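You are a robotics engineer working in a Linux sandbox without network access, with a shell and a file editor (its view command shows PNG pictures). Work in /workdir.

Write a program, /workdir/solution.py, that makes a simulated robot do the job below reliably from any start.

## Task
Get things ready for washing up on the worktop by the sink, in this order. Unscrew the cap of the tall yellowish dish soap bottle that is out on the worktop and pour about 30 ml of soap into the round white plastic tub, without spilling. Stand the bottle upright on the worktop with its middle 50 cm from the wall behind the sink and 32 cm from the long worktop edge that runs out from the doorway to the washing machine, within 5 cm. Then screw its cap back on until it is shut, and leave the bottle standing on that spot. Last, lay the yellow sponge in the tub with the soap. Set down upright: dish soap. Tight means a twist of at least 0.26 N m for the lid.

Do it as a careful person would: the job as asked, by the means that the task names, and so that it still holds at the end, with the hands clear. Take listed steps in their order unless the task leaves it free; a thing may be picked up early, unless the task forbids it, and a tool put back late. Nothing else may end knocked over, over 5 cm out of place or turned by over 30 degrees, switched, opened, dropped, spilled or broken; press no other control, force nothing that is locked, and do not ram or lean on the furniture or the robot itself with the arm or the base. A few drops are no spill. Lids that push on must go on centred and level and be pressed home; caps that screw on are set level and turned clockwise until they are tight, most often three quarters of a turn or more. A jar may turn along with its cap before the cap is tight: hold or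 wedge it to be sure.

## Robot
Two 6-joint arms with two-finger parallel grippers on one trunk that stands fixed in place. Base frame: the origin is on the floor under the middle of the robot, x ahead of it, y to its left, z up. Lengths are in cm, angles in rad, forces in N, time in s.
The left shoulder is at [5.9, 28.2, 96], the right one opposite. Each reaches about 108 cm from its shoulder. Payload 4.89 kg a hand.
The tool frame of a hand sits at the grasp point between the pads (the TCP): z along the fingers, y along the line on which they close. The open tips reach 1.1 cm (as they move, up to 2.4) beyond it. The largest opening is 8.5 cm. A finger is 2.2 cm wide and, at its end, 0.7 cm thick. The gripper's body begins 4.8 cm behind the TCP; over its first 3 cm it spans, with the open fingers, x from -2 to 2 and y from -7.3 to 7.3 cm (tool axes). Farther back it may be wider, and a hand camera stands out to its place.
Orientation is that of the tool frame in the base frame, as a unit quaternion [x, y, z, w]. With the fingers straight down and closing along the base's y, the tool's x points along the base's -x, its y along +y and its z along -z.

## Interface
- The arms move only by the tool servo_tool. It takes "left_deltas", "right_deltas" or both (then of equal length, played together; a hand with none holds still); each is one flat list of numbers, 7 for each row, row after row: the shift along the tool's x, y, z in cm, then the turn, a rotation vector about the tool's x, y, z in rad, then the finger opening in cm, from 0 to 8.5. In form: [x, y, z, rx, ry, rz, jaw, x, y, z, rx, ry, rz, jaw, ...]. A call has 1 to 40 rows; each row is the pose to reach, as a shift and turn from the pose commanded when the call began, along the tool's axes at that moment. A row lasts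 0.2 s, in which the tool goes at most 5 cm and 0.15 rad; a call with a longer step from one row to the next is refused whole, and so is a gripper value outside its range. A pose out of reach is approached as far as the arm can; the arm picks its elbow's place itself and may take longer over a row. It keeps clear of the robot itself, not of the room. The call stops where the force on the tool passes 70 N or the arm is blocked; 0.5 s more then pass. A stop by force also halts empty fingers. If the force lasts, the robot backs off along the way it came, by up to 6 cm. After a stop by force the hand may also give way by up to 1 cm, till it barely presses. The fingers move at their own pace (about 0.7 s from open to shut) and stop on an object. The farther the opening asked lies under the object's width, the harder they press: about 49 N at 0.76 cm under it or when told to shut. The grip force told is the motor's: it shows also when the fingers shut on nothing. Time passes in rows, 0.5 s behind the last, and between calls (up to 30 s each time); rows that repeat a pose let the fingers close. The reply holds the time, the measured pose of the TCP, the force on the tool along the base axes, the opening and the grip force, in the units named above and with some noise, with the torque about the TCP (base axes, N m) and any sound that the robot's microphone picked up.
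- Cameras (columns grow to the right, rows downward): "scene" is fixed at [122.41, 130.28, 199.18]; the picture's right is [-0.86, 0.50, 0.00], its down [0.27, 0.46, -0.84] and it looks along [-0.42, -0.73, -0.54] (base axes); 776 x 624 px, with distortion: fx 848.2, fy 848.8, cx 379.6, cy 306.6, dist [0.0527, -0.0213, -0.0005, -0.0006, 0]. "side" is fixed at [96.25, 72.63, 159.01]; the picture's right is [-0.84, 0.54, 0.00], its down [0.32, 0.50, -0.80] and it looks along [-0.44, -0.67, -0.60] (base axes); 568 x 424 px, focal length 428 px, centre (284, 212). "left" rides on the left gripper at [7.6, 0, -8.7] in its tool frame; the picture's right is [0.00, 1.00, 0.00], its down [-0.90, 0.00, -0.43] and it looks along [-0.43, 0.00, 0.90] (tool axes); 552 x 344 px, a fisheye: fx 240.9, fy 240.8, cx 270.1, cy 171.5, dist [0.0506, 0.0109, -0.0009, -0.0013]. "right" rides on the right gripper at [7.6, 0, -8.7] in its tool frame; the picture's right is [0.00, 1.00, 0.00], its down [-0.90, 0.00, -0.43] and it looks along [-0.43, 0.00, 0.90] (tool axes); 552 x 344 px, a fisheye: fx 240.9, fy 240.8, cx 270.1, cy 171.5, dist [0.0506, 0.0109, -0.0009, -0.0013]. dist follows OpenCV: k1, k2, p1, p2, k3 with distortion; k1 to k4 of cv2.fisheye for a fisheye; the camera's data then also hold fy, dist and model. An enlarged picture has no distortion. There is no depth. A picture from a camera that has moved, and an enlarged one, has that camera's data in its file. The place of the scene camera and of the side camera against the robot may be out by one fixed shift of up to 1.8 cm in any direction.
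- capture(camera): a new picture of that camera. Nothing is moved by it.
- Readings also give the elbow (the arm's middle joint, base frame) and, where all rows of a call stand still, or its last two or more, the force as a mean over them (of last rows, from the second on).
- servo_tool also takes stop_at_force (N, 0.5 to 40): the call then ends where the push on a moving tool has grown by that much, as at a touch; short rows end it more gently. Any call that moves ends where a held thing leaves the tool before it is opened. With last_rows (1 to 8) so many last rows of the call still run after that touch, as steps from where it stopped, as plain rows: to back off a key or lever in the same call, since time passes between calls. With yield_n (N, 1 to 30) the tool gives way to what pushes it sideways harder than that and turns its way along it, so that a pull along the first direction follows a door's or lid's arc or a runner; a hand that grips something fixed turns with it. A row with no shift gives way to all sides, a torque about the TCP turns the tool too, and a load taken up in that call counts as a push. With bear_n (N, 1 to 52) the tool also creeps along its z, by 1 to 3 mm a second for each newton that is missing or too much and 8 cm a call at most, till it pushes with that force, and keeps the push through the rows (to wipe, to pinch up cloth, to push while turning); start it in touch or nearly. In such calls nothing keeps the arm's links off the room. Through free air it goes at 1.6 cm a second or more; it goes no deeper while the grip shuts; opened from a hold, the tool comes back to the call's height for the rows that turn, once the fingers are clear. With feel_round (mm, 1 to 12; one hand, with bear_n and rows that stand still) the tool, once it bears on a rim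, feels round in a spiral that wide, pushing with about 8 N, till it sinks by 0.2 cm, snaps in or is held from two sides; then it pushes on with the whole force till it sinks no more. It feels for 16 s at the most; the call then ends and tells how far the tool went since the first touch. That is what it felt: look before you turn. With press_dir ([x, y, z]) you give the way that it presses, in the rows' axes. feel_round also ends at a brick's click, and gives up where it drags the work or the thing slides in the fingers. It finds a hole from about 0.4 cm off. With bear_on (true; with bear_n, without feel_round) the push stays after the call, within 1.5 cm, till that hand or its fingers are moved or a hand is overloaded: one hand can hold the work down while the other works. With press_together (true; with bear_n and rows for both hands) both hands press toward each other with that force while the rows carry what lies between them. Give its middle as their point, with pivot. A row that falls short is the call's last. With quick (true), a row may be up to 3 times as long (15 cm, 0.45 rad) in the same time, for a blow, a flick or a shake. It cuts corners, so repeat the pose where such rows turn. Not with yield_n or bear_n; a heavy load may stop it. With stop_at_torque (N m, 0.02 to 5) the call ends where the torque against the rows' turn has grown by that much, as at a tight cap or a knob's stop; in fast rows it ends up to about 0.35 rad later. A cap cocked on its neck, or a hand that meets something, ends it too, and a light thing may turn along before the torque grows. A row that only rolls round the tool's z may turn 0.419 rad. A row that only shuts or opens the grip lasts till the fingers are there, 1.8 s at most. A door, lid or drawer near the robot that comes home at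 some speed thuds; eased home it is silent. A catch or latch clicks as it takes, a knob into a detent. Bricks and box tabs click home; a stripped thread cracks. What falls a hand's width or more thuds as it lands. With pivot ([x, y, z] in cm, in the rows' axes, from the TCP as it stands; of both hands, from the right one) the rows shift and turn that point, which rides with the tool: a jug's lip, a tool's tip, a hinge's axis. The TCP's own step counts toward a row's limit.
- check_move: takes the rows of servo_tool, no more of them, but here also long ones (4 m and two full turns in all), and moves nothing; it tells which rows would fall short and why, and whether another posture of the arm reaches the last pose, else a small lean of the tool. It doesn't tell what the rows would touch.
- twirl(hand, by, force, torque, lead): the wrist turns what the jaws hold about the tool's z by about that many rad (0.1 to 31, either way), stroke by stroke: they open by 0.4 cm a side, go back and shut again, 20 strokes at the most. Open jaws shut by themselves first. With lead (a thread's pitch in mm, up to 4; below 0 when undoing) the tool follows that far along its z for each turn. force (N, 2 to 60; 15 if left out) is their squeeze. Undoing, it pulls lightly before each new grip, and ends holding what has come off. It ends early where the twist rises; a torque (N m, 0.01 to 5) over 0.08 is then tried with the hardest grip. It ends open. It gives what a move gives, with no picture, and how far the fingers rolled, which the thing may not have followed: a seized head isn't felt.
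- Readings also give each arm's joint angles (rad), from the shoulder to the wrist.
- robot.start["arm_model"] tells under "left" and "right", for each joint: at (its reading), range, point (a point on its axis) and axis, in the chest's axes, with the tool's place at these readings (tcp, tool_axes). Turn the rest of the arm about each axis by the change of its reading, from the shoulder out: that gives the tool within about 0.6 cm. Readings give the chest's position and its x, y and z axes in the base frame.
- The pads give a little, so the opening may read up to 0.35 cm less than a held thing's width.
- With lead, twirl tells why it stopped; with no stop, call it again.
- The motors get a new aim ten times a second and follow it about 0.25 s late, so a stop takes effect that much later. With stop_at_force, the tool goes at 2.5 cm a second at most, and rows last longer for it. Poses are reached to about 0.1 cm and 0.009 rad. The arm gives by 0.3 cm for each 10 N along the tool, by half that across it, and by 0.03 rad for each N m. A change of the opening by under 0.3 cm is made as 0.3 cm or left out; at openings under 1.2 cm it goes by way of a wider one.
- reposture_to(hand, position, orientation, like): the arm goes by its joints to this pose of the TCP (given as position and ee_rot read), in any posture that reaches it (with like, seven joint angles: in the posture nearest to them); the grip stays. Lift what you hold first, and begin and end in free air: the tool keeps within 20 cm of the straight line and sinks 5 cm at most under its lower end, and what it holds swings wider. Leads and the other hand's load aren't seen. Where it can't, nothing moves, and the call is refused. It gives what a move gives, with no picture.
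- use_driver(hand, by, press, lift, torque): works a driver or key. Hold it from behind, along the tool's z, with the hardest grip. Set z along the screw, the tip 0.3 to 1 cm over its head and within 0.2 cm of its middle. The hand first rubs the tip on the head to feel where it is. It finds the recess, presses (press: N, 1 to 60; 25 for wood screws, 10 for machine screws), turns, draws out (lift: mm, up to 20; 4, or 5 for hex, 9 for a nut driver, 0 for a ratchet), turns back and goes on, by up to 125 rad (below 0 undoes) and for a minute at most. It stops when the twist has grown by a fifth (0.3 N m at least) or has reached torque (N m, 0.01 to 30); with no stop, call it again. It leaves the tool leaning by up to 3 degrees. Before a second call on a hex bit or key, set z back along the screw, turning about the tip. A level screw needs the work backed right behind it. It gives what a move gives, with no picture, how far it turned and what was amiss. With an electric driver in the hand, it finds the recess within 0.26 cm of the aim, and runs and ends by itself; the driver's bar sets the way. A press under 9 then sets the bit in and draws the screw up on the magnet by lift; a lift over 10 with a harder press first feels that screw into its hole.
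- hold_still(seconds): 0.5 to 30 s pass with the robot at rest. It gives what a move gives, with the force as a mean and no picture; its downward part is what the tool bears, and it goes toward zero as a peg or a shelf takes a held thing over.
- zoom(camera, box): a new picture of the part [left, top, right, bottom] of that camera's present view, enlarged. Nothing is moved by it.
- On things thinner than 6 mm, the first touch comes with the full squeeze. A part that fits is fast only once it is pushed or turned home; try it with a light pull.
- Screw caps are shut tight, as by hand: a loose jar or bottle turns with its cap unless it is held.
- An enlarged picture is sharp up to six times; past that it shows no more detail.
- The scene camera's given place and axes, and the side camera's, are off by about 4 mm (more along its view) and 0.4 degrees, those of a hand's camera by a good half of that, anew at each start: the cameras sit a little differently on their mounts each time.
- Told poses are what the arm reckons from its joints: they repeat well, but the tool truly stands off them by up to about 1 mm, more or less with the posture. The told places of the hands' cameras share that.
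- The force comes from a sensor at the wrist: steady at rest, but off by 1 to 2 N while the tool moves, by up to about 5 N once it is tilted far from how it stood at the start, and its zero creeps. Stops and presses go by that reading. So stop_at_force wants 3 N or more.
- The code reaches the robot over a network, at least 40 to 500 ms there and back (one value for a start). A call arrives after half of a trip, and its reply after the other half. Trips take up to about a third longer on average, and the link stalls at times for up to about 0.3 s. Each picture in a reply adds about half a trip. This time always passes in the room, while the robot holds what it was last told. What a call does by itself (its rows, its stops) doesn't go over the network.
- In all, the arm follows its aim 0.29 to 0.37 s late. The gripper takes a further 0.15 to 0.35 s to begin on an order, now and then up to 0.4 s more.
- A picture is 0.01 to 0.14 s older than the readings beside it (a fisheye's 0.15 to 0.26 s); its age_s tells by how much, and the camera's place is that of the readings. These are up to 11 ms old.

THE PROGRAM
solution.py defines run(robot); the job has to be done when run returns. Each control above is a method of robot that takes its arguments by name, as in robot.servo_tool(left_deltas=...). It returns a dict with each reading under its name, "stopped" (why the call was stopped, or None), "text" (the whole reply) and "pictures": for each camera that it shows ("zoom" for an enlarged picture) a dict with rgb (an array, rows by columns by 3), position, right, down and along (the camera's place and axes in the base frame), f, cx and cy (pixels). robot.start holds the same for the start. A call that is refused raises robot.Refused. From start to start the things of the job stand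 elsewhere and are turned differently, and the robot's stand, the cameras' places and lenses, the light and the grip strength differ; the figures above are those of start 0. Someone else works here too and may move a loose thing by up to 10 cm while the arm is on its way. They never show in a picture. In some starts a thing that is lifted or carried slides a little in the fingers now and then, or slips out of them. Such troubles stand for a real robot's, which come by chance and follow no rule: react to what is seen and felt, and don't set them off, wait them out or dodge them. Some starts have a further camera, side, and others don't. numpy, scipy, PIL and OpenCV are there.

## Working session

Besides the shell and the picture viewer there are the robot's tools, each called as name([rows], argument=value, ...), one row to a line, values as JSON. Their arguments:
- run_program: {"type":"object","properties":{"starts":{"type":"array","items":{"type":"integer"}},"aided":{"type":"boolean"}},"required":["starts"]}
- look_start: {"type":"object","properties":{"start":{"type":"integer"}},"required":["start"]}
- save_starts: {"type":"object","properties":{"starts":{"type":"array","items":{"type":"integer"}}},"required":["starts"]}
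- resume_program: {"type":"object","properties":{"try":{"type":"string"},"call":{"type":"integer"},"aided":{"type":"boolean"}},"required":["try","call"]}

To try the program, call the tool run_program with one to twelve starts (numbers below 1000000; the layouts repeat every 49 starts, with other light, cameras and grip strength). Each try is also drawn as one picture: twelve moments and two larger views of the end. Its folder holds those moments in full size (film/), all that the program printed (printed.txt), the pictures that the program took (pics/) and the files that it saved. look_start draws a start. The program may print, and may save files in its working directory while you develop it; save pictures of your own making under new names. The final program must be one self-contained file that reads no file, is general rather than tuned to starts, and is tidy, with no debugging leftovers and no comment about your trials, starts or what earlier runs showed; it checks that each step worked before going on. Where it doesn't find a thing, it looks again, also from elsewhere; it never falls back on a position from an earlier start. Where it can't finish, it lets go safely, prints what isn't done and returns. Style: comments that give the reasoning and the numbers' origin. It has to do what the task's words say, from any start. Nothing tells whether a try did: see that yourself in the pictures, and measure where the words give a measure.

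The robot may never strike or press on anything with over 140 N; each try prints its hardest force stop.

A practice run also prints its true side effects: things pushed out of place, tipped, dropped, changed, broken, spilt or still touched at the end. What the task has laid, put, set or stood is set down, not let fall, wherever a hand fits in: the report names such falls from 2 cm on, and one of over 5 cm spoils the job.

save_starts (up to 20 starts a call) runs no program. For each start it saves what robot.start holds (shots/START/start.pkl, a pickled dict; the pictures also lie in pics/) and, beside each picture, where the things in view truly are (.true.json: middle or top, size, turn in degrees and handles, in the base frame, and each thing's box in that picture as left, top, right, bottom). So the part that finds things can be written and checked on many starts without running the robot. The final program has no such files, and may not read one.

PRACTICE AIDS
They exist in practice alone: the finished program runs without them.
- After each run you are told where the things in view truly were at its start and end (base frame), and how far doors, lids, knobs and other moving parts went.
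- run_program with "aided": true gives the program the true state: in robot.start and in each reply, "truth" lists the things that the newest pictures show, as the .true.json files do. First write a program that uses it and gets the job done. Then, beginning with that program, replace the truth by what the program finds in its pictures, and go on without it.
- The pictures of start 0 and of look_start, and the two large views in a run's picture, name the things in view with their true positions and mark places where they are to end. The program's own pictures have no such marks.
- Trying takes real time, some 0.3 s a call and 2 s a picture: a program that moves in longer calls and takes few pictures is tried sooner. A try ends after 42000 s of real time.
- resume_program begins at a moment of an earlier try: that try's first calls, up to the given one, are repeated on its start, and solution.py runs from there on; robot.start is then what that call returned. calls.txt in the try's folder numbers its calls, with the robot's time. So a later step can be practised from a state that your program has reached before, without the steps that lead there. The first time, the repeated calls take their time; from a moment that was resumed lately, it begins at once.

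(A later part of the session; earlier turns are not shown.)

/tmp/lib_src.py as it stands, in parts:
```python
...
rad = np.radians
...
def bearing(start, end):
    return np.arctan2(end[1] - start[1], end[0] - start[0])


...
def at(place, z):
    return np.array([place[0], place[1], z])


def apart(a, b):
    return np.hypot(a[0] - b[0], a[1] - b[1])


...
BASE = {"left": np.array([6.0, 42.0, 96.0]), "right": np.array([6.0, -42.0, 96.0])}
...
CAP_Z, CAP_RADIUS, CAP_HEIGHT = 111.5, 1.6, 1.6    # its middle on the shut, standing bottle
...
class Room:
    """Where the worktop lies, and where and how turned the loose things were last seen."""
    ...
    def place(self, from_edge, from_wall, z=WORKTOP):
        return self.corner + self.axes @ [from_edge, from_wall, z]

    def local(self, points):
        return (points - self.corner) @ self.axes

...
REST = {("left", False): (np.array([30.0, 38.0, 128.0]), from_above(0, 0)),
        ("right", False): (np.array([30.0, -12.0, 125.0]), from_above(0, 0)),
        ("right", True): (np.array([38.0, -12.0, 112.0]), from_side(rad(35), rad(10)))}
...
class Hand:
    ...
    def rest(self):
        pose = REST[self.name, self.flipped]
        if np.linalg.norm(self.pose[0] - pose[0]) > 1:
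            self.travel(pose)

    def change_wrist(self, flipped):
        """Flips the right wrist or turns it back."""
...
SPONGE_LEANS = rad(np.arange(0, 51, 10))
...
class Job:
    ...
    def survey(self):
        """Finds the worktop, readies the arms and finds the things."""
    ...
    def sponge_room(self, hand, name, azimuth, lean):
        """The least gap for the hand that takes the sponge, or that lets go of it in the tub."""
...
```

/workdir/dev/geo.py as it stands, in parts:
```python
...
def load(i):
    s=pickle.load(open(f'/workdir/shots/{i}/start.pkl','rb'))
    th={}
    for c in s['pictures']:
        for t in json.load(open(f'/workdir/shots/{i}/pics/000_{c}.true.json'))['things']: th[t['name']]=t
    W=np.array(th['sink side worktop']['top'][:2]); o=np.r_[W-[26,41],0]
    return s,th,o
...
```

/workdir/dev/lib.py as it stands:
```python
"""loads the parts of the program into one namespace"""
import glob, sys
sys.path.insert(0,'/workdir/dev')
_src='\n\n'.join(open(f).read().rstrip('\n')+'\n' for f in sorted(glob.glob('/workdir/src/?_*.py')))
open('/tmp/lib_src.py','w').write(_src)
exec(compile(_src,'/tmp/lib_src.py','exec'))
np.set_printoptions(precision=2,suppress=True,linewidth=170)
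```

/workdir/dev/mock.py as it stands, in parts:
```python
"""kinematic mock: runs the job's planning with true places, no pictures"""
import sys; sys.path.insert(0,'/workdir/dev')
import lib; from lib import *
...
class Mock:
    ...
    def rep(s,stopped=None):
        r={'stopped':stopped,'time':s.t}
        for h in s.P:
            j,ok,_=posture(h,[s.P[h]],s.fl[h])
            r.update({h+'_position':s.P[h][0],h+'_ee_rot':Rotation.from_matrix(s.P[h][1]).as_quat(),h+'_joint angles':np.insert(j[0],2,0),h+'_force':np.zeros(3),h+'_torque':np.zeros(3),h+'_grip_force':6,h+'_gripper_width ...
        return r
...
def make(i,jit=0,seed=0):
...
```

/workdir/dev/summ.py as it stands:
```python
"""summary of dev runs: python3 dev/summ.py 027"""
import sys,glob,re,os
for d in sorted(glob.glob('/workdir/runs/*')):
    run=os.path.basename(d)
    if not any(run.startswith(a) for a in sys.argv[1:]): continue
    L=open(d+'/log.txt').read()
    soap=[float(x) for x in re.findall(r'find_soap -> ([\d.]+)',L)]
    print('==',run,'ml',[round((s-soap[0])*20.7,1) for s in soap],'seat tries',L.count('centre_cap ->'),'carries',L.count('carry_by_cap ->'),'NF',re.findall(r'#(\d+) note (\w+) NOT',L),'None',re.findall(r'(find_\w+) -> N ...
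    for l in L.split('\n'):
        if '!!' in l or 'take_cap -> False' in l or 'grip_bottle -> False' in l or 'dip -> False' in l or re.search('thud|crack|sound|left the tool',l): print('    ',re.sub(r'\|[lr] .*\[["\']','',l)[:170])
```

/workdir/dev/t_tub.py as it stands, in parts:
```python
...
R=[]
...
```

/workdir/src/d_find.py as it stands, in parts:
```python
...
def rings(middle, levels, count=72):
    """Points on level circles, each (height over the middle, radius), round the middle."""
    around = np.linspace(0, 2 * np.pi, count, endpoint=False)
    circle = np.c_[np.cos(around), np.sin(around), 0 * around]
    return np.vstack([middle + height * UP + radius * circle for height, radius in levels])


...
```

run_program(starts=[295,296,297,298,299,300,301,302,304,305,306,307], aided=false)

```text
start 295: the program ran to its end; ended at 376 s after 170 calls; force stops 0; side effects: none; picture: runs/036_start295/film.png
truly, at the start (base frame, cm): dish soap middle [72.4, 34.6, 101.0], turned -133.0 degrees; food tub middle [67.9, -11.4, 93.5], turned -88.0 degrees; sink side worktop top [74.0, -4.0, 90.0], turned 180.0 degrees; sponge middle [65.0, -33.5, 93.0]; cleaning cloth middle [63.5, -31.9, 90.7], its own corners [[73.4, -20.7, 90.4], [71.1, -26.3, 90.8], [61.7, -42.4, 90.2], [71.9, -41.3, 90.3]], 60% lying open
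truly, at the end (base frame, cm): dish soap middle [79.9, 5.4, 101.0], turned -165.0 degrees; food tub middle [67.9, -11.1, 93.5], turned -88.0 degrees; sink side worktop top [74.0, -4.0, 90.0], turned 180.0 degrees; sponge middle [67.9, -11.0, 92.6]; cleaning cloth middle [63.5, -31.9, 90.7], its own corners [[73.4, -20.6, 90.4], [71.0, -26.2, 90.8], [61.7, -42.4, 90.2], [71.9, -41.3, 90.3]], 60% lying open
truly, parts that move: coffee mill crank turns from 0 (shut) to 360 (open) degrees: -0 at the start, -0 to -0 on the way, -0 at the end; citrus press lever turns from 0 (shut) to 76 (open) degrees: -0 at the start, -0 to -0 on the way, -0 at the end; coffee mill drawer slides from 0 (shut) to 75 (open) mm: -0 at the start, -0 to -0 on the way, -0 at the end; spray trigger turns from 0 (shut) to 20 (open) degrees: -0 at the start, -0 to -0 on the way, -0 at the end
Done, with 30 ml poured.

start 296: the program ran to its end; ended at 443 s after 169 calls; force stops 0; side effects: none; picture: runs/036_start296/film.png
truly, at the start (base frame, cm): dish soap middle [60.3, 23.2, 101.0], turned 170.0 degrees; food tub middle [84.7, -12.2, 93.5], turned -88.0 degrees; sink side worktop top [79.0, -4.0, 90.0], turned 180.0 degrees; sponge middle [70.0, -33.5, 93.0]; lid middle [60.3, 23.2, 111.5], turned 170.0 degrees; cleaning cloth middle [68.5, -31.9, 90.7], its own corners [[78.4, -20.7, 90.4], [76.1, -26.3, 90.8], [66.7, -42.4, 90.2], [76.9, -41.4, 90.3]], 60% lying open
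truly, at the end (base frame, cm): dish soap middle [84.7, 5.3, 101.0], turned -158.0 degrees; food tub middle [84.6, -12.3, 93.5], turned -87.0 degrees; sink side worktop top [79.0, -4.0, 90.0], turned 180.0 degrees; sponge middle [84.6, -12.2, 92.9]; cleaning cloth middle [68.5, -31.9, 90.7], its own corners [[78.4, -20.6, 90.4], [76.0, -26.3, 90.8], [66.7, -42.4, 90.2], [76.9, -41.3, 90.3]], 60% lying open
truly, parts that move: coffee mill crank turns from 0 (shut) to 360 (open) degrees: -0 at the start, -0 to -0 on the way, -0 at the end; coffee mill drawer slides from 0 (shut) to 75 (open) mm: -0 at the start, -0 to -0 on the way, -0 at the end; spray trigger turns from 0 (shut) to 20 (open) degrees: -0 at the start, -0 to -0 on the way, -0 at the end; citrus press lever turns from 0 (shut) to 76 (open) degrees: -0 at the start, -0 to -0 on the way, -0 at the end
Done, with 29 ml poured.

start 297: the program ran to its end; ended at 433 s after 170 calls; force stops 0; side effects: none; picture: runs/036_start297/film.png
truly, at the start (base frame, cm): dish soap middle [74.9, 35.1, 101.0], turned 78.0 degrees; food tub middle [59.8, 0.5, 93.5], turned 111.0 degrees; sink side worktop top [74.0, 6.0, 90.0], turned 180.0 degrees; sponge middle [65.0, -23.5, 93.0]; cleaning cloth middle [63.5, -21.9, 90.7], its own corners [[73.4, -10.7, 90.4], [71.1, -16.3, 90.8], [61.7, -32.4, 90.2], [71.9, -31.3, 90.3]], 60% lying open
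truly, at the end (base frame, cm): dish soap middle [80.6, 15.0, 101.0], turned 16.0 degrees; food tub middle [59.5, 0.8, 93.5], turned 109.0 degrees; sink side worktop top [74.0, 6.0, 90.0], turned 180.0 degrees; sponge middle [59.5, 0.8, 92.7]; cleaning cloth middle [63.9, -21.9, 90.7], its own corners [[73.6, -10.4, 90.4], [71.4, -16.2, 90.8], [61.8, -32.4, 90.2], [72.4, -31.2, 90.3]], 60% lying open
truly, parts that move: coffee mill crank turns from 0 (shut) to 360 (open) degrees: -0 at the start, -0 to -0 on the way, -0 at the end; citrus press lever turns from 0 (shut) to 76 (open) degrees: -0 at the start, -0 to -0 on the way, -0 at the end; coffee mill drawer slides from 0 (shut) to 75 (open) mm: -0 at the start, -0 to -0 on the way, -0 at the end; bread grater crank turns from 0 (shut) to 360 (open) degrees: -0 at the start, -0 to -0 on the way, -0 at the end; spray trigger turns from 0 (shut) to 20 (open) degrees: -0 at the start, -0 to -0 on the way, -0 at the end
Done, with 33 ml poured.

start 298: the program ran to its end; ended at 370 s after 170 calls; force stops 0; side effects: none; picture: runs/036_start298/film.png
truly, at the start (base frame, cm): dish soap middle [79.4, 29.9, 101.0], turned -139.0 degrees; food tub middle [70.9, 8.8, 93.5], turned 148.0 degrees; sink side worktop top [79.0, -4.0, 90.0], turned 180.0 degrees; sponge middle [70.0, -33.5, 93.0]; lid middle [79.4, 29.9, 111.5], turned -139.0 degrees
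truly, at the end (base frame, cm): dish soap middle [84.5, 4.9, 101.0], turned -158.0 degrees; food tub middle [70.9, 8.9, 93.5], turned 149.0 degrees; sink side worktop top [79.0, -4.0, 90.0], turned 180.0 degrees; sponge middle [70.9, 8.9, 92.7]; cleaning cloth middle [68.5, -31.9, 90.7], its own corners [[78.4, -20.6, 90.4], [76.0, -26.3, 90.8], [66.7, -42.4, 90.2], [76.9, -41.3, 90.3]], 60% lying open
truly, parts that move: coffee mill crank turns from 0 (shut) to 360 (open) degrees: -0 at the start, -0 to -0 on the way, -0 at the end; citrus press lever turns from 0 (shut) to 76 (open) degrees: -0 at the start, -0 to -0 on the way, -0 at the end; coffee mill drawer slides from 0 (shut) to 75 (open) mm: -0 at the start, -0 to -0 on the way, -0 at the end; bread grater crank turns from 0 (shut) to 360 (open) degrees: -0 at the start, -0 to -0 on the way, -0 at the end; spray trigger turns from 0 (shut) to 20 (open) degrees: -0 at the start, -0 to -0 on the way, -0 at the end
Done, with 30 ml poured.

start 299: the program ran to its end; ended at 435 s after 170 calls; force stops 0; side effects: none; picture: runs/036_start299/film.png
truly, at the start (base frame, cm): dish soap middle [68.3, 32.7, 101.0], turned 10.0 degrees; food tub middle [67.3, -9.5, 93.5], turned 15.0 degrees; sink side worktop top [69.0, -4.0, 90.0], turned 180.0 degrees; sponge middle [60.0, -33.5, 93.0]; lid middle [68.3, 32.7, 111.5], turned 10.0 degrees; water glass middle [76.0, 43.5, 94.8], turned 180.0 degrees; coffee mill crank middle [85.0, 48.2, 109.4], turned to -0.0 degrees (shut 0.0, open 360.0)
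truly, at the end (base frame, cm): dish soap middle [75.3, 5.3, 101.0], turned 29.0 degrees; food tub middle [67.1, -8.9, 93.5], turned 15.0 degrees; sink side worktop top [69.0, -4.0, 90.0], turned 180.0 degrees; sponge middle [67.1, -8.9, 92.6]; cleaning cloth middle [58.5, -31.9, 90.7], its own corners [[68.4, -20.6, 90.4], [66.0, -26.2, 90.8], [56.7, -42.4, 90.2], [66.9, -41.3, 90.3]], 60% lying open; lid middle [75.3, 5.3, 111.6], turned 37.0 degrees
truly, parts that move: coffee mill crank turns from 0 (shut) to 360 (open) degrees: -0 at the start, -0 to -0 on the way, -0 at the end; citrus press lever turns from 0 (shut) to 76 (open) degrees: -0 at the start, -0 to -0 on the way, -0 at the end; coffee mill drawer slides from 0 (shut) to 75 (open) mm: -0 at the start, -0 to -0 on the way, -0 at the end; bread grater crank turns from 0 (shut) to 360 (open) degrees: -0 at the start, -0 to -0 on the way, -0 at the end; spray trigger turns from 0 (shut) to 20 (open) degrees: -0 at the start, -0 to -0 on the way, -0 at the end
Done, with 29 ml poured.

start 300: the program ran to its end; ended at 375 s after 155 calls; force stops 0; side effects: none; picture: runs/036_start300/film.png
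truly, at the start (base frame, cm): dish soap middle [52.4, 21.5, 101.0], turned -100.0 degrees; food tub middle [59.9, 1.7, 93.5], turned 148.0 degrees; sink side worktop top [74.0, -4.0, 90.0], turned 180.0 degrees; sponge middle [65.0, -33.5, 93.0]; lid middle [52.4, 21.5, 111.5], turned -100.0 degrees
truly, at the end (base frame, cm): dish soap middle [79.2, 5.6, 101.0], turned -157.0 degrees; food tub middle [59.9, 2.2, 93.5], turned 148.0 degrees; sink side worktop top [74.0, -4.0, 90.0], turned 180.0 degrees; sponge middle [59.9, 2.2, 92.6]; cleaning cloth middle [63.6, -32.0, 90.7], its own corners [[73.4, -20.6, 90.4], [71.1, -26.3, 90.8], [61.7, -42.4, 90.2], [71.9, -41.4, 90.3]], 60% lying open; lid middle [79.2, 5.6, 111.6], turned -79.0 degrees
truly, parts that move: coffee mill drawer slides from 0 (shut) to 75 (open) mm: -0 at the start, -0 to -0 on the way, -0 at the end; coffee mill crank turns from 0 (shut) to 360 (open) degrees: -0 at the start, -0 to -0 on the way, -0 at the end; citrus press lever turns from 0 (shut) to 76 (open) degrees: -0 at the start, -0 to -0 on the way, -0 at the end; spray trigger turns from 0 (shut) to 20 (open) degrees: -0 at the start, -0 to -0 on the way, -0 at the end
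Done, with 31 ml poured.

start 301: the program ran to its end; ended at 395 s after 169 calls; force stops 0; side effects: none; picture: runs/036_start301/film.png
truly, at the start (base frame, cm): dish soap middle [69.4, 30.7, 101.0], turned 106.0 degrees; food tub middle [54.4, 0.7, 93.5], turned 6.0 degrees; sink side worktop top [69.0, 1.0, 90.0], turned 180.0 degrees; sponge middle [60.0, -28.5, 93.0]; lid middle [69.4, 30.7, 111.5], turned 106.0 degrees; cleaning cloth middle [58.5, -26.9, 90.7], its own corners [[68.4, -15.7, 90.4], [66.1, -21.3, 90.8], [56.7, -37.4, 90.2], [66.9, -36.3, 90.3]], 60% lying open
truly, at the end (base frame, cm): dish soap middle [75.0, 10.5, 101.0], turned 22.0 degrees; food tub middle [54.3, 0.4, 93.5], turned 6.0 degrees; sink side worktop top [69.0, 1.0, 90.0], turned 180.0 degrees; sponge middle [54.3, 0.4, 92.7]; cleaning cloth middle [58.8, -26.9, 90.7], its own corners [[68.6, -15.5, 90.4], [66.3, -21.2, 90.8], [56.8, -37.4, 90.2], [67.2, -36.3, 90.3]], 60% lying open; full kitchen roll middle [74.2, -30.5, 100.7], turned 180.0 degrees; lid middle [75.0, 10.5, 111.6], turned 49.0 degrees
truly, parts that move: coffee mill crank turns from 0 (shut) to 360 (open) degrees: -0 at the start, -0 to -0 on the way, -0 at the end; citrus press lever turns from 0 (shut) to 76 (open) degrees: -0 at the start, -0 to -0 on the way, -0 at the end; coffee mill drawer slides from 0 (shut) to 75 (open) mm: -0 at the start, -0 to -0 on the way, -0 at the end; spray trigger turns from 0 (shut) to 20 (open) degrees: -0 at the start, -0 to -0 on the way, -0 at the end
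Done, with 32 ml poured.

start 302: the program ran to its end; ended at 381 s after 174 calls; force stops 0; side effects: none; picture: runs/036_start302/film.png
truly, at the start (base frame, cm): dish soap middle [74.2, 36.8, 101.0], turned 110.0 degrees; food tub middle [59.7, -4.3, 93.5], turned 155.0 degrees; sink side worktop top [79.0, -4.0, 90.0], turned 180.0 degrees; sponge middle [70.0, -33.5, 93.0]; lid middle [74.2, 36.8, 111.5], turned 110.0 degrees
truly, at the end (base frame, cm): dish soap middle [85.2, 4.7, 101.0], turned 28.0 degrees; food tub middle [59.7, -3.9, 93.5], turned 157.0 degrees; sink side worktop top [79.0, -4.0, 90.0], turned 180.0 degrees; sponge middle [59.7, -3.9, 92.6]; cleaning cloth middle [68.4, -32.0, 90.7], its own corners [[78.4, -20.6, 90.4], [76.0, -26.3, 90.8], [66.5, -42.4, 90.2], [76.7, -41.4, 90.3]], 60% lying open
truly, parts that move: coffee mill crank turns from 0 (shut) to 360 (open) degrees: -0 at the start, -0 to -0 on the way, -0 at the end; coffee mill drawer slides from 0 (shut) to 75 (open) mm: -0 at the start, -0 to -0 on the way, -0 at the end; citrus press lever turns from 0 (shut) to 76 (open) degrees: -0 at the start, -0 to -0 on the way, -0 at the end; bread grater crank turns from 0 (shut) to 360 (open) degrees: -0 at the start, -0 to -0 on the way, -0 at the end; spray trigger turns from 0 (shut) to 20 (open) degrees: -0 at the start, -0 to -0 on the way, -0 at the end
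Done, with 30 ml poured.

start 304: the program ran to its end; ended at 414 s after 170 calls; force stops 0; side effects: none; picture: runs/036_start304/film.png
truly, at the start (base frame, cm): dish soap middle [78.5, 31.0, 101.0], turned -178.0 degrees; food tub middle [85.1, -10.0, 93.5], turned 23.0 degrees; sink side worktop top [74.0, 1.0, 90.0], turned 180.0 degrees; sponge middle [65.0, -28.5, 93.0]; lid middle [78.5, 31.0, 111.5], turned -178.0 degrees
truly, at the end (base frame, cm): dish soap middle [80.6, 10.2, 101.0], turned -160.0 degrees; food tub middle [84.5, -9.5, 93.5], turned 23.0 degrees; sink side worktop top [74.0, 1.0, 90.0], turned 180.0 degrees; sponge middle [84.5, -9.5, 93.5]; cleaning cloth middle [63.5, -27.0, 90.7], its own corners [[73.4, -15.6, 90.4], [71.0, -21.3, 90.8], [61.7, -37.4, 90.2], [71.9, -36.4, 90.3]], 60% lying open
truly, parts that move: coffee mill crank turns from 0 (shut) to 360 (open) degrees: -0 at the start, -0 to -0 on the way, -0 at the end; citrus press lever turns from 0 (shut) to 76 (open) degrees: -0 at the start, -0 to -0 on the way, -0 at the end; coffee mill drawer slides from 0 (shut) to 75 (open) mm: -0 at the start, -0 to -0 on the way, -0 at the end; bread grater crank turns from 0 (shut) to 360 (open) degrees: -0 at the start, -0 to -0 on the way, -0 at the end; spray trigger turns from 0 (shut) to 20 (open) degrees: -0 at the start, -0 to -0 on the way, -0 at the end
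Done, with 29 ml poured.

start 305: the program ran to its end; ended at 345 s after 159 calls; force stops 0; side effects: none; picture: runs/036_start305/film.png
truly, at the start (base frame, cm): dish soap middle [76.6, 35.1, 101.0], turned 59.0 degrees; food tub middle [94.1, 9.9, 93.5], turned -41.0 degrees; sink side worktop top [74.0, 6.0, 90.0], turned 180.0 degrees; sponge middle [65.0, -23.5, 93.0]
truly, at the end (base frame, cm): dish soap middle [80.5, 14.8, 101.0], turned 13.0 degrees; food tub middle [94.2, 10.4, 93.5], turned -39.0 degrees; sink side worktop top [74.0, 6.0, 90.0], turned 180.0 degrees; sponge middle [94.2, 10.4, 94.9]; cleaning cloth middle [63.5, -21.9, 90.7], its own corners [[73.4, -10.6, 90.4], [71.0, -16.3, 90.8], [61.7, -32.4, 90.2], [71.9, -31.3, 90.3]], 60% lying open
truly, parts that move: coffee mill crank turns from 0 (shut) to 360 (open) degrees: -0 at the start, -0 to -0 on the way, -0 at the end; citrus press lever turns from 0 (shut) to 76 (open) degrees: -0 at the start, -0 to -0 on the way, -0 at the end; coffee mill drawer slides from 0 (shut) to 75 (open) mm: -0 at the start, -0 to -0 on the way, -0 at the end; bread grater crank turns from 0 (shut) to 360 (open) degrees: -0 at the start, -0 to -0 on the way, -0 at the end; spray trigger turns from 0 (shut) to 20 (open) degrees: -0 at the start, -0 to -0 on the way, -0 at the end
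Stopped, since there is no room to reach into the tub. Not done: lay the sponge in the tub, check the bottle's spot.

start 306: the program ran to its end; ended at 368 s after 169 calls; force stops 0; side effects: none; picture: runs/036_start306/film.png
truly, at the start (base frame, cm): dish soap middle [70.9, 41.3, 101.0], turned 175.0 degrees; food tub middle [66.3, 3.9, 93.5], turned -85.0 degrees; sink side worktop top [74.0, 6.0, 90.0], turned 180.0 degrees; sponge middle [65.0, -23.5, 93.0]; lid middle [70.9, 41.3, 111.5], turned 175.0 degrees; cleaning cloth middle [63.5, -21.9, 90.7], its own corners [[73.4, -10.7, 90.4], [71.1, -16.3, 90.8], [61.7, -32.4, 90.2], [71.9, -31.3, 90.3]], 60% lying open
truly, at the end (base frame, cm): dish soap middle [79.9, 15.3, 101.0], turned -163.0 degrees; food tub middle [66.2, 4.3, 93.5], turned -86.0 degrees; sink side worktop top [74.0, 6.0, 90.0], turned 180.0 degrees; sponge middle [66.2, 4.3, 92.6]; cleaning cloth middle [63.7, -21.9, 90.7], its own corners [[73.4, -10.4, 90.4], [71.2, -16.2, 90.8], [61.8, -32.4, 90.2], [72.1, -31.2, 90.3]], 60% lying open
truly, parts that move: coffee mill crank turns from 0 (shut) to 360 (open) degrees: -0 at the start, -0 to -0 on the way, -0 at the end; citrus press lever turns from 0 (shut) to 76 (open) degrees: -0 at the start, -0 to -0 on the way, -0 at the end; coffee mill drawer slides from 0 (shut) to 75 (open) mm: -0 at the start, -0 to -0 on the way, -0 at the end; spray trigger turns from 0 (shut) to 20 (open) degrees: -0 at the start, -0 to -0 on the way, -0 at the end
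Done, with 27 ml poured.

start 307: the program ran to its end; ended at 390 s after 176 calls; force stops 0; side effects: none; picture: runs/036_start307/film.png
truly, at the start (base frame, cm): dish soap middle [71.9, 36.9, 101.0], turned -77.0 degrees; food tub middle [64.5, 8.7, 93.5], turned -69.0 degrees; sink side worktop top [79.0, -4.0, 90.0], turned 180.0 degrees; sponge middle [70.0, -33.5, 93.0]
truly, at the end (base frame, cm): dish soap middle [85.5, 4.3, 101.0], turned -162.0 degrees; food tub middle [64.5, 9.0, 93.5], turned -69.0 degrees; sink side worktop top [79.0, -4.0, 90.0], turned 180.0 degrees; sponge middle [64.5, 9.0, 92.7]; cleaning cloth middle [68.4, -32.0, 90.7], its own corners [[78.4, -20.6, 90.4], [76.0, -26.3, 90.8], [66.6, -42.4, 90.2], [76.8, -41.4, 90.3]], 60% lying open
truly, parts that move: coffee mill crank turns from 0 (shut) to 360 (open) degrees: -0 at the start, -0 to -0 on the way, -0 at the end; coffee mill drawer slides from 0 (shut) to 75 (open) mm: -0 at the start, -0 to -0 on the way, -0 at the end; citrus press lever turns from 0 (shut) to 76 (open) degrees: -0 at the start, -0 to -0 on the way, -0 at the end; bread grater crank turns from 0 (shut) to 360 (open) degrees: -0 at the start, -0 to -0 on the way, -0 at the end; spray trigger turns from 0 (shut) to 20 (open) degrees: -0 at the start, -0 to -0 on the way, -0 at the end
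Done, with 30 ml poured.
```

```bash
cd /workdir; python3 dev/summ.py 036 | cut -c1-200; tail -32 runs/036_start305/log.txt | cut -c1-200
```

```text
== 036_start295 ml [0.0, 19.0, 30.2] seat tries 1 carries 1 NF [] None [] tight ['True'] settle ['True']
== 036_start296 ml [0.0, 19.0, 28.6] seat tries 1 carries 1 NF [] None [] tight ['True'] settle ['True']
== 036_start297 ml [0.0, 14.1, 33.9] seat tries 1 carries 1 NF [] None [] tight ['True'] settle ['True']
== 036_start298 ml [0.0, 19.9, 29.8] seat tries 1 carries 1 NF [] None [] tight ['True'] settle ['True']
== 036_start299 ml [0.0, 19.0, 29.4] seat tries 1 carries 1 NF [] None [] tight ['True'] settle ['True']
== 036_start300 ml [0.0, 17.8, 31.5] seat tries 1 carries 0 NF [] None [] tight ['True'] settle ['True']
== 036_start301 ml [0.0, 19.0, 32.7] seat tries 1 carries 1 NF [] None [] tight ['True'] settle ['True']
== 036_start302 ml [0.0, 18.6, 29.8] seat tries 2 carries 1 NF [] None [] tight ['True'] settle ['True']
== 036_start304 ml [0.0, 20.3, 29.0] seat tries 1 carries 1 NF [] None [] tight ['True'] settle ['True']
== 036_start305 ml [0.0, 19.9, 30.6] seat tries 1 carries 1 NF [('131', 'tub'), ('137', 'tub')] None [] tight ['True'] settle []
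     #156 332s hover !! there is no room to reach into the tub
     #156 332s hover_over_tub !! there is no room to reach into the tub
     #156 332s settle_sponge !! there is no room to reach into the tub
     #156 332s lay_sponge !! there is no room to reach into the tub
== 036_start306 ml [0.0, 20.3, 27.3] seat tries 1 carries 1 NF [] None [] tight ['True'] settle ['True']
== 036_start307 ml [0.0, 17.4, 30.2] seat tries 2 carries 1 NF [] None [] tight ['True'] settle ['True']
#140 296s hand_for_sponge -> <<run_path>.Hand object at 0x7f763eafd940>
   #141 300.5 |l [64.53, -18.89, 99.99] F[-2.4, 0.4, -0.7] T[-0.04, -0.26, 0.21] w8.52 g0.1 
   #142 note sponge [ 64.98 -23.2   93.34] 1.58
#142 300s hover -> None
   #143 302.1 |l [64.96, -18.54, 99.98] F[-2.5, 0.1, -0.7] T[-0.01, -0.28, 0.21] w8.52 g0.1 
   #144 305.3 |l [64.96, -22.38, 95.39] F[-2.4, 0.2, -0.3] T[0.01, -0.26, 0.22] w8.52 g0.1 
   #145 307.2 |l [64.99, -22.32, 95.47] F[-2.3, 1.3, 1.9] T[-0.04, -0.27, 0.2] w3.92 g5.5 
   #146 308.7 |l [64.99, -22.34, 97.87] F[-2.0, 0.4, -0.8] T[-0.04, -0.22, 0.14] w3.88 g4.4 
#146 309s pick_sponge -> (np.float64(4.719547159646657), np.float64(0.6981317007977318))
   #147 315.6 |l [95.02, 10.33, 105.53] F[-2.0, 0.5, -0.3] T[-0.02, -0.23, 0.14] w3.88 g4.6 
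   #148 note tub [94.2  10.25 97.  ] [0. 0. 1.]
#148 316s hover -> None
#148 316s hover_over_tub -> None
      find_held_sponge -> (array([ 95.57,   9.07, 102.61]), np.float64(0.028334354439772065))
   #150 317.6 |l [93.61, 11.66, 102.38] F[-2.3, 0.3, -0.3] T[0.01, -0.25, 0.16] w3.88 g4.1 
   #151 323.7 |l [93.54, 11.65, 96.77] F[-2.5, 1.2, 1.9] T[-0.05, -0.25, 0.14] w3.88 g4.9 
   #152 325.4 |l [93.53, 11.65, 96.69] F[-2.3, 0.7, -0.5] T[-0.06, -0.28, 0.17] w6.68 g0.1 
   #153 326.7 |l [93.53, 11.66, 97.34] F[-2.0, 0.5, -0.8] T[-0.05, -0.24, 0.12] w6.68 g0.1 
   #154 328.2 |l [93.53, 11.66, 97.35] F[-2.0, 0.4, -0.4] T[-0.04, -0.24, 0.11] w7.48 g0.0 
   #155 330.6 |l [93.58, 11.55, 102.39] F[-1.8, 0.6, -0.2] T[-0.02, -0.19, 0.11] w7.48 g0.0 
#155 331s put_sponge -> None
   #156 332.5 |l [93.58, 11.55, 102.39] F[-1.9, 0.5, -0.3] T[-0.01, -0.2, 0.11] w1.96 g0.0 
#156 332s hover !! there is no room to reach into the tub
#156 332s hover_over_tub !! there is no room to reach into the tub
#156 332s settle_sponge !! there is no room to reach into the tub
#156 332s lay_sponge !! there is no room to reach into the tub
   #157 334.5 |l [93.58, 11.56, 102.39] F[-1.9, 0.5, -0.3] T[-0.01, -0.2, 0.12] w6.52 g0.1 
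   #158 336.0 |l [91.9, 15.23, 106.83] F[-2.2, 0.4, -0.8] T[-0.04, -0.26, 0.14] w6.52 g0.1 
#158 336s let_go -> None
   #159 344.6 |l [30.0, 37.9, 128.15] F[0.0, 0.5, -0.5] T[-0.03, -0.02, -0.01] w6.52 g0.1 
#159 345s give_up -> None
   lid None None None bottle None None None
```

View /workdir/runs/036_start305/film.png

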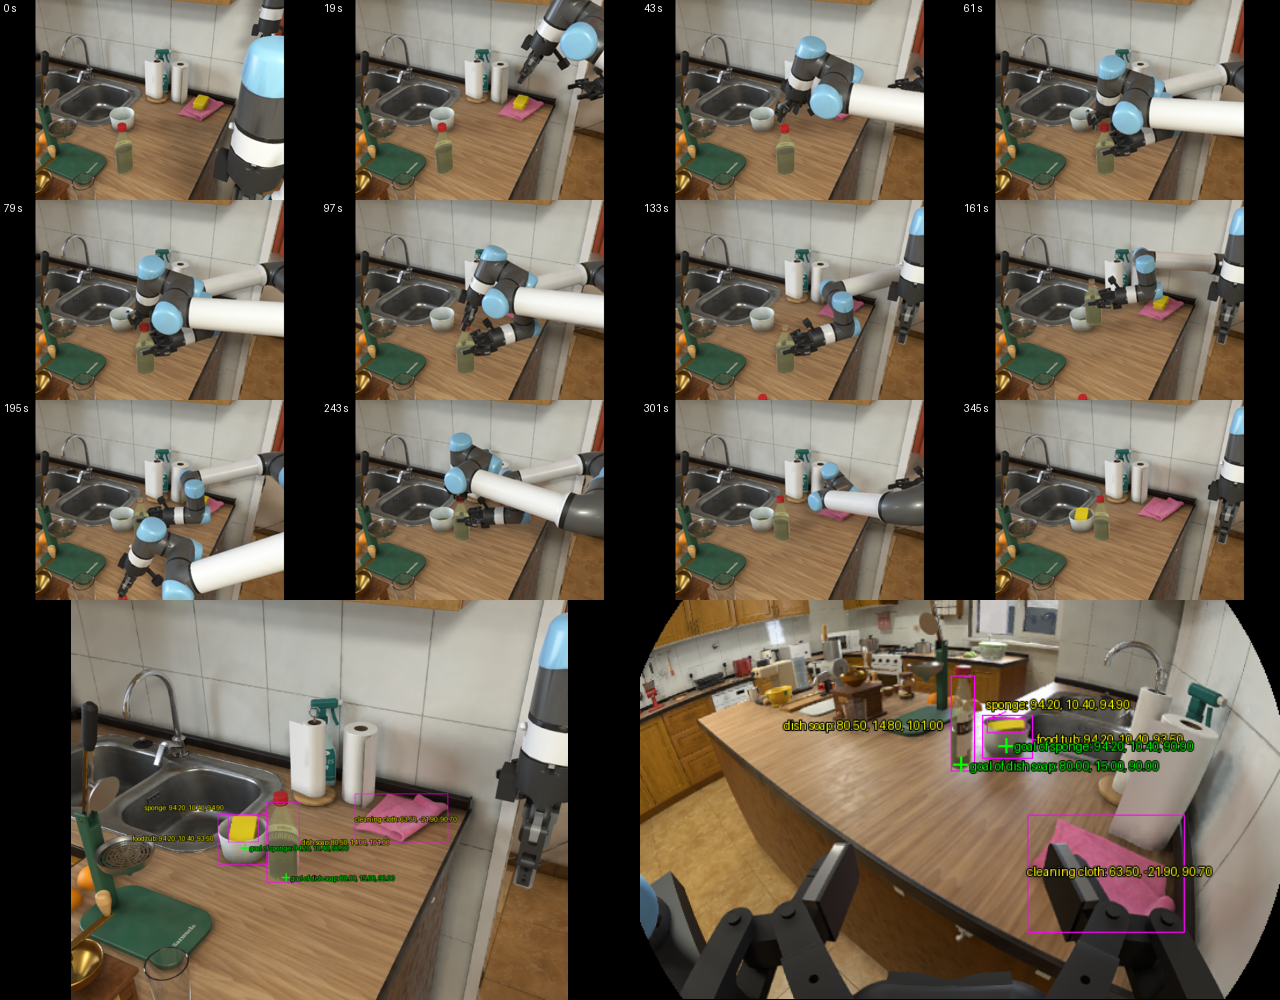

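```bash
cd /workdir; grep -n -E "note (tub|bottle)" runs/036_start305/log.txt | tail -12| cut -c1-150; cat > dev/t_far.py <<'E'
import sys; sys.path.insert(0,'/workdir/dev')
from mock import *
m,j=make(11);j.survey();R=j.room
R.things['bottle']=np.array([80.4,14.9,111.5]);R.things['tub']=np.array([94.2,10.25,97])
j.left.rest()
def table(h):
    around=bearing(BASE[h.name],R.things['tub'])+rad(np.arange(-90,91,15))
    print(h.name,np.degrees(around).round())
    for lean in SPONGE_LEANS:
        print(round(np.degrees(lean)),np.array([j.sponge_room(h,'tub',a,lean) for a in around]).round(1),[round(j.sponge_room(h,'sponge',a,lean),1) for a in rad([90,270])])
table(j.left)
j.right.change_wrist(False);j.right.rest()
table(j.right)
E
python3 dev/t_far.py
```

```text
49:   #36 note bottle [ 69.56  31.17 111.5 ] 0.77
100:   #73 note tub [94.   10.15 97.  ] [0. 0. 1.]
114:   #82 note tub [94.   10.15 97.  ] [0. 0. 1.]
186:   #130 note bottle [ 81.52  14.38 111.5 ] 0.35
187:   #131 note bottle [ 81.2  14.4 111.5] 0.28
188:   #131 note tub NOT FOUND
190:   #133 note tub [95.4   9.55 97.  ] [0. 0. 1.]
191:   #134 note tub [95.2   9.55 97.  ] [0. 0. 1.]
198:   #137 note tub NOT FOUND
200:   #139 note tub [95.1   9.65 97.  ] [0. 0. 1.]
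201:   #140 note tub [95.4   9.55 97.  ] [0. 0. 1.]
213:   #148 note tub [94.2  10.25 97.  ] [0. 0. 1.]
left [-110.  -95.  -80.  -65.  -50.  -35.  -20.   -5.   10.   25.   40.   55.   70.]
0 [-100. -100. -100. -100. -100. -100. -100. -100. -100. -100. -100. -100. -100.] [-100.0, -100.0]
10 [-100. -100. -100. -100. -100. -100. -100. -100. -100. -100. -100. -100. -100.] [-100.0, np.float64(1.7)]
20 [-100. -100. -100. -100. -100. -100. -100. -100. -100. -100. -100. -100. -100.] [-100.0, np.float64(1.7)]
30 [-100.  -100.  -100.  -100.    -0.    -1.8   -2.5   -2.2   -1.1 -100.  -100.  -100.  -100. ] [-100.0, np.float64(1.7)]
40 [-100.  -100.  -100.     0.1   -1.3   -2.5   -4.3   -3.1   -1.6   -2.2 -100.  -100.  -100. ] [-100.0, np.float64(1.8)]
50 [-100.  -100.    -1.7   -0.1   -2.4   -3.5   -4.3   -3.7   -2.4   -3.4   -4.4 -100.  -100. ] [-100.0, np.float64(1.8)]
right [-59. -44. -29. -14.   1.  16.  31.  46.  61.  76.  91. 106. 121.]
0 [-100. -100. -100. -100. -100. -100. -100. -100. -100. -100. -100. -100. -100.] [np.float64(-5.0), np.float64(-5.0)]
10 [-100. -100. -100. -100. -100. -100. -100. -100. -100. -100. -100. -100. -100.] [np.float64(-5.0), np.float64(-4.5)]
20 [-100. -100. -100. -100. -100. -100. -100. -100. -100. -100. -100. -100. -100.] [np.float64(-5.0), np.float64(-4.5)]
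30 [-100. -100. -100. -100. -100. -100. -100. -100. -100. -100. -100. -100. -100.] [np.float64(-5.0), np.float64(-3.4)]
40 [-100. -100. -100. -100. -100. -100. -100. -100. -100. -100. -100. -100. -100.] [np.float64(-5.0), np.float64(-2.0)]
50 [-100. -100. -100. -100. -100.   -2.   -2.   -5. -100. -100. -100. -100. -100.] [np.float64(-5.0), np.float64(-0.6)]
```

```bash
cd /workdir; cat > dev/t_far2.py <<'E'
import sys; sys.path.insert(0,'/workdir/dev')
from mock import *
from multiprocessing import Pool
def one(i):
    m,j=make(i);j.survey();R=j.room;R.things['bottle']=at(R.goal,CAP_Z);j.left.rest();h=j.left
    def best(da,dl):
        around=bearing(BASE[h.name],R.things['tub'])+rad(np.arange(-90,91,da))
        return max((round(float(j.sponge_room(h,'tub',a,rad(l))),1),l,round(np.degrees(a))) for l in range(0,51,dl) for a in around)
    a,b=best(15,10),best(5,5);c=[]
    if a[0]<2.5:
        for p in rings(R.goal,[(0,3)],8):
            R.things['bottle']=at(p,CAP_Z);c.append(best(15,10)[0])
    return a,b,i,m.o[:2],R.local(R.things['tub'])[:2],round(apart(R.things['tub'],R.goal),1),round(apart(R.things['tub'],BASE['left'])),c
for r in sorted(Pool(2).map(one,range(40)),key=lambda r:r[0])[:14]: print(*r)
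E
OMP_NUM_THREADS=1 python3 dev/t_far2.py; python3 - <<'E'
import sys; sys.path.insert(0,'/workdir/dev')
import geo,numpy as np
L=[]
for i in range(40):
    s,th,o=geo.load(i);t=np.array(th['food tub']['centre'])-o;L.append((round(t[0]),round(t[1]),round(float(np.hypot(t[0]-32,t[1]-50))),int(o[0]),int(o[1])))
print(sorted(L))
E
```

```text
(-5.0, 50, -24) (-5.0, 50, -24) 23 [ 38. -50.] [47.2 27.1] 27.5 102 [-5.0, -5.0, -5.0, -5.0, -5.0, -5.0, -5.0, -5.0]
(0.3, 40, -65) (1.7, 40, -75) 11 [ 48. -35.] [46.1 44.9] 15.0 94 [-0.9, -0.0, 0.2, 1.7, 2.9, 2.9, 1.6, -0.6]
(1.5, 50, -15) (1.7, 50, -10) 20 [ 48. -35.] [39.7 30. ] 21.4 94 [3.4, 2.5, 2.2, 0.6, 0.6, 0.6, 1.9, 2.8]
(2.3, 50, -18) (2.5, 50, -38) 10 [ 48. -40.] [37.1 30. ] 20.6 95 [3.6, 3.4, 2.3, 1.2, 1.2, 1.5, 2.4, 3.3]
(4.0, 50, -63) (4.0, 50, -53) 24 [ 43. -55.] [ 6.7 48.4] 25.4 65 []
(4.0, 50, -47) (4.0, 50, -42) 17 [ 43. -40.] [ 6.5 35.1] 29.5 64 []
(4.0, 50, -36) (4.0, 50, -36) 15 [ 43. -40.] [34.2 30.6] 19.5 88 []
(4.0, 50, -28) (4.0, 50, -28) 9 [ 43. -40.] [15.9 32.6] 23.7 72 []
(4.0, 50, -28) (4.0, 50, -18) 39 [ 43. -40.] [11.5 36.7] 24.4 66 []
(4.0, 50, -26) (4.0, 50, -26) 1 [ 48. -45.] [19.9 33.6] 20.4 82 []
(4.0, 50, -26) (4.0, 50, -16) 8 [ 53. -45.] [ 6.7 40.7] 27.0 71 []
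(4.0, 50, -25) (4.0, 50, -20) 5 [ 43. -45.] [24.3 35.5] 16.4 80 []
(4.0, 50, -25) (4.0, 50, -20) 33 [ 48. -40.] [15.2 33.5] 23.5 75 []
(4.0, 50, -10) (4.0, 50, -5) 7 [ 43. -40.] [11.4 40.7] 22.6 64 []
[(6, 35, 30, 43, -40), (7, 41, 27, 53, -45), (7, 48, 25, 43, -55), (7, 52, 26, 48, -35), (8, 43, 25, 53, -35), (10, 47, 22, 48, -35), (11, 41, 23, 43, -40), (11, 44, 22, 53, -40), (11, 46, 21, 48, -45), (12, 33, 26, 53, -35), (12, 36, 25, 48, -35), (12, 37, 24, 43, -40), (12, 42, 21, 48, -40), (12, 47, 20, 48, -45), (12, 52, 20, 48, -45), (12, 54, 21, 53, -45), (15, 34, 24, 48, -40), (15, 43, 18, 48, -45), (16, 33, 24, 43, -40), (16, 39, 20, 48, -35), (17, 46, 15, 48, -45), (18, 35, 21, 48, -35), (18, 39, 18, 48, -35), (18, 39, 18, 53, -45), (18, 52, 14, 43, -40), (18, 54, 15, 53, -45), (19, 37, 18, 48, -40), (19, 45, 14, 53, -40), (20, 34, 20, 48, -45), (24, 36, 16, 43, -45), (32, 33, 17, 53, -45), (32, 36, 14, 48, -45), (33, 37, 13, 48, -45), (34, 31, 20, 43, -40), (35, 36, 14, 53, -40), (37, 30, 21, 48, -40), (38, 36, 16, 48, -40), (40, 30, 21, 48, -35), (46, 45, 15, 48, -35), (47, 27, 27, 38, -50)]
```

```bash
cd /workdir; cat > dev/t_far3.py <<'E'
import sys; sys.path.insert(0,'/workdir/dev')
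from mock import *
from multiprocessing import Pool
def one(a):
    corner,u,v=a
    m,j=make(0);m.o=np.array([*corner,0.]);j.room=R=Room(m.o,0)
    R.things={'bottle':at(R.goal,CAP_Z),'tub':R.place(u,v,97),'sponge':R.place(17,11.5,93)};R.turns={'sponge':rad(90)}
    if apart(R.things['tub'],R.goal)<12.5: return a,None
    for h in('left','right'): m.P[h]=REST[h,False]
    j.now=m.rep()
    def best(h,da,leans):
        around=bearing(BASE[h.name],R.things['tub'])+rad(np.arange(-90,91,da))
        o=[-9]
        for l in rad(leans):
            t=max(j.sponge_room(h,'sponge',a,l) for a in rad([90,270]))
            if t>0: o.append(max(j.sponge_room(h,'tub',a,l) for a in around))
        return max(o)
    return a,[(best(h,15,[20,30,40,50]),best(h,5,[20,30,40,50]),best(h,5,[20,30,40,50,60])) for h in(j.left,j.right)]
C=[(38,-50),(43,-40),(48,-35),(48,-45),(53,-40)];U=range(32,49,4);V=range(27,60,4)
R=dict(Pool(2).map(one,[(c,u,v) for c in C for u in U for v in V]))
for c in C:
    print(c,'cols v',list(V))
    for u in U: print(u,' | '.join('           ' if R[c,u,v] is None else ' '.join('%3.0f'%max(R[c,u,v][0][k],R[c,u,v][1][k]) for k in range(3)) for v in V))
E
time OMP_NUM_THREADS=1 python3 dev/t_far3.py
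```

```text
(38, -50) cols v [27, 31, 35, 39, 43, 47, 51, 55, 59]
32   4   4   4 |   4   4   4 |   4   4   4 |             |             |             |             |             |            
36   4   4   4 |   4   4   4 |   4   4   4 |             |             |             |             |             |            
40   3   3   3 |   4   4   4 |   3   4   4 |   2   2   2 |             |             |             |             |            
44   2   2   2 |   4   4   4 |   3   4   4 |   2   2   2 |   2   2   2 |             |             |   2   2   2 |   3   3   3
48   1   1   1 |   2   2   2 |   3   3   3 |   2   3   3 |   2   2   2 |   2   2   2 |   2   3   3 |   4   4   4 |   3   4   4
(43, -40) cols v [27, 31, 35, 39, 43, 47, 51, 55, 59]
32   4   4   4 |   4   4   4 |   4   4   4 |             |             |             |             |             |            
36   2   2   2 |   3   3   3 |   4   4   4 |             |             |             |             |             |            
40   2   2   2 |   2   3   3 |   3   3   3 |   2   2   2 |             |             |             |             |            
44   2   2   2 |   2   3   3 |   2   2   2 |   1   1   1 |   1   1   1 |             |             |   3   3   3 |   3   3   3
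48  -0   0   0 |   1   2   2 |   1   2   2 |   2   2   2 |   2   2   2 |   2   3   3 |   3   3   3 |   4   4   4 |   4   4   4
(48, -35) cols v [27, 31, 35, 39, 43, 47, 51, 55, 59]
32   4   4   4 |   4   4   4 |   4   4   4 |             |             |             |             |             |            
36   1   2   2 |   4   4   4 |   4   4   4 |             |             |             |             |             |            
40  -0   0   0 |   2   2   2 |   4   4   4 |   3   3   3 |             |             |             |             |            
44  -1  -1  -1 |   0   1   1 |   1   1   1 |   0   0   0 |   0   0   0 |             |             |   2   3   3 |   3   3   3
48  -5  -5  -5 |  -5  -3  -3 |  -4  -3  -3 |  -1  -1  -1 |   2   2   2 |   2   2   2 |   3   3   3 |   3   3   3 |   3   3   3
(48, -45) cols v [27, 31, 35, 39, 43, 47, 51, 55, 59]
32   4   4   4 |   4   4   4 |   4   4   4 |             |             |             |             |             |            
36   4   4   4 |   4   4   4 |   4   4   4 |             |             |             |             |             |            
40   3   3   3 |   4   4   4 |   3   4   4 |   2   2   2 |             |             |             |             |            
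44   2   2   2 |   4   4   4 |   3   4   4 |   2   2   2 |   1   1   1 |             |             |   2   2   2 |   3   3   3
48   1   1   1 |   2   2   2 |   3   3   3 |   2   3   3 |   2   2   2 |   1   2   2 |   3   3   3 |   3   4   4 |   4   4   4
(53, -40) cols v [27, 31, 35, 39, 43, 47, 51, 55, 59]
32   4   4   4 |   4   4   4 |   4   4   4 |             |             |             |             |             |            
36   4   4   4 |   4   4   4 |   4   4   4 |             |             |             |             |             |            
40   2   3   3 |   3   4   4 |   3   3   3 |   2   2   2 |             |             |             |             |            
44   1   2   2 |   4   4   4 |   3   3   3 |   1   1   1 |  -0   1   1 |             |             |   2   3   3 |   3   3   3
48  -4  -2  -2 |  -1  -1  -1 |  -2  -1  -1 |  -4  -2  -2 |  -2  -1  -1 |   0   0   0 |   2   2   2 |   2   3   3 |   3   3   3
real	0m35.032s
user	1m8.591s
sys	0m0.255s
```

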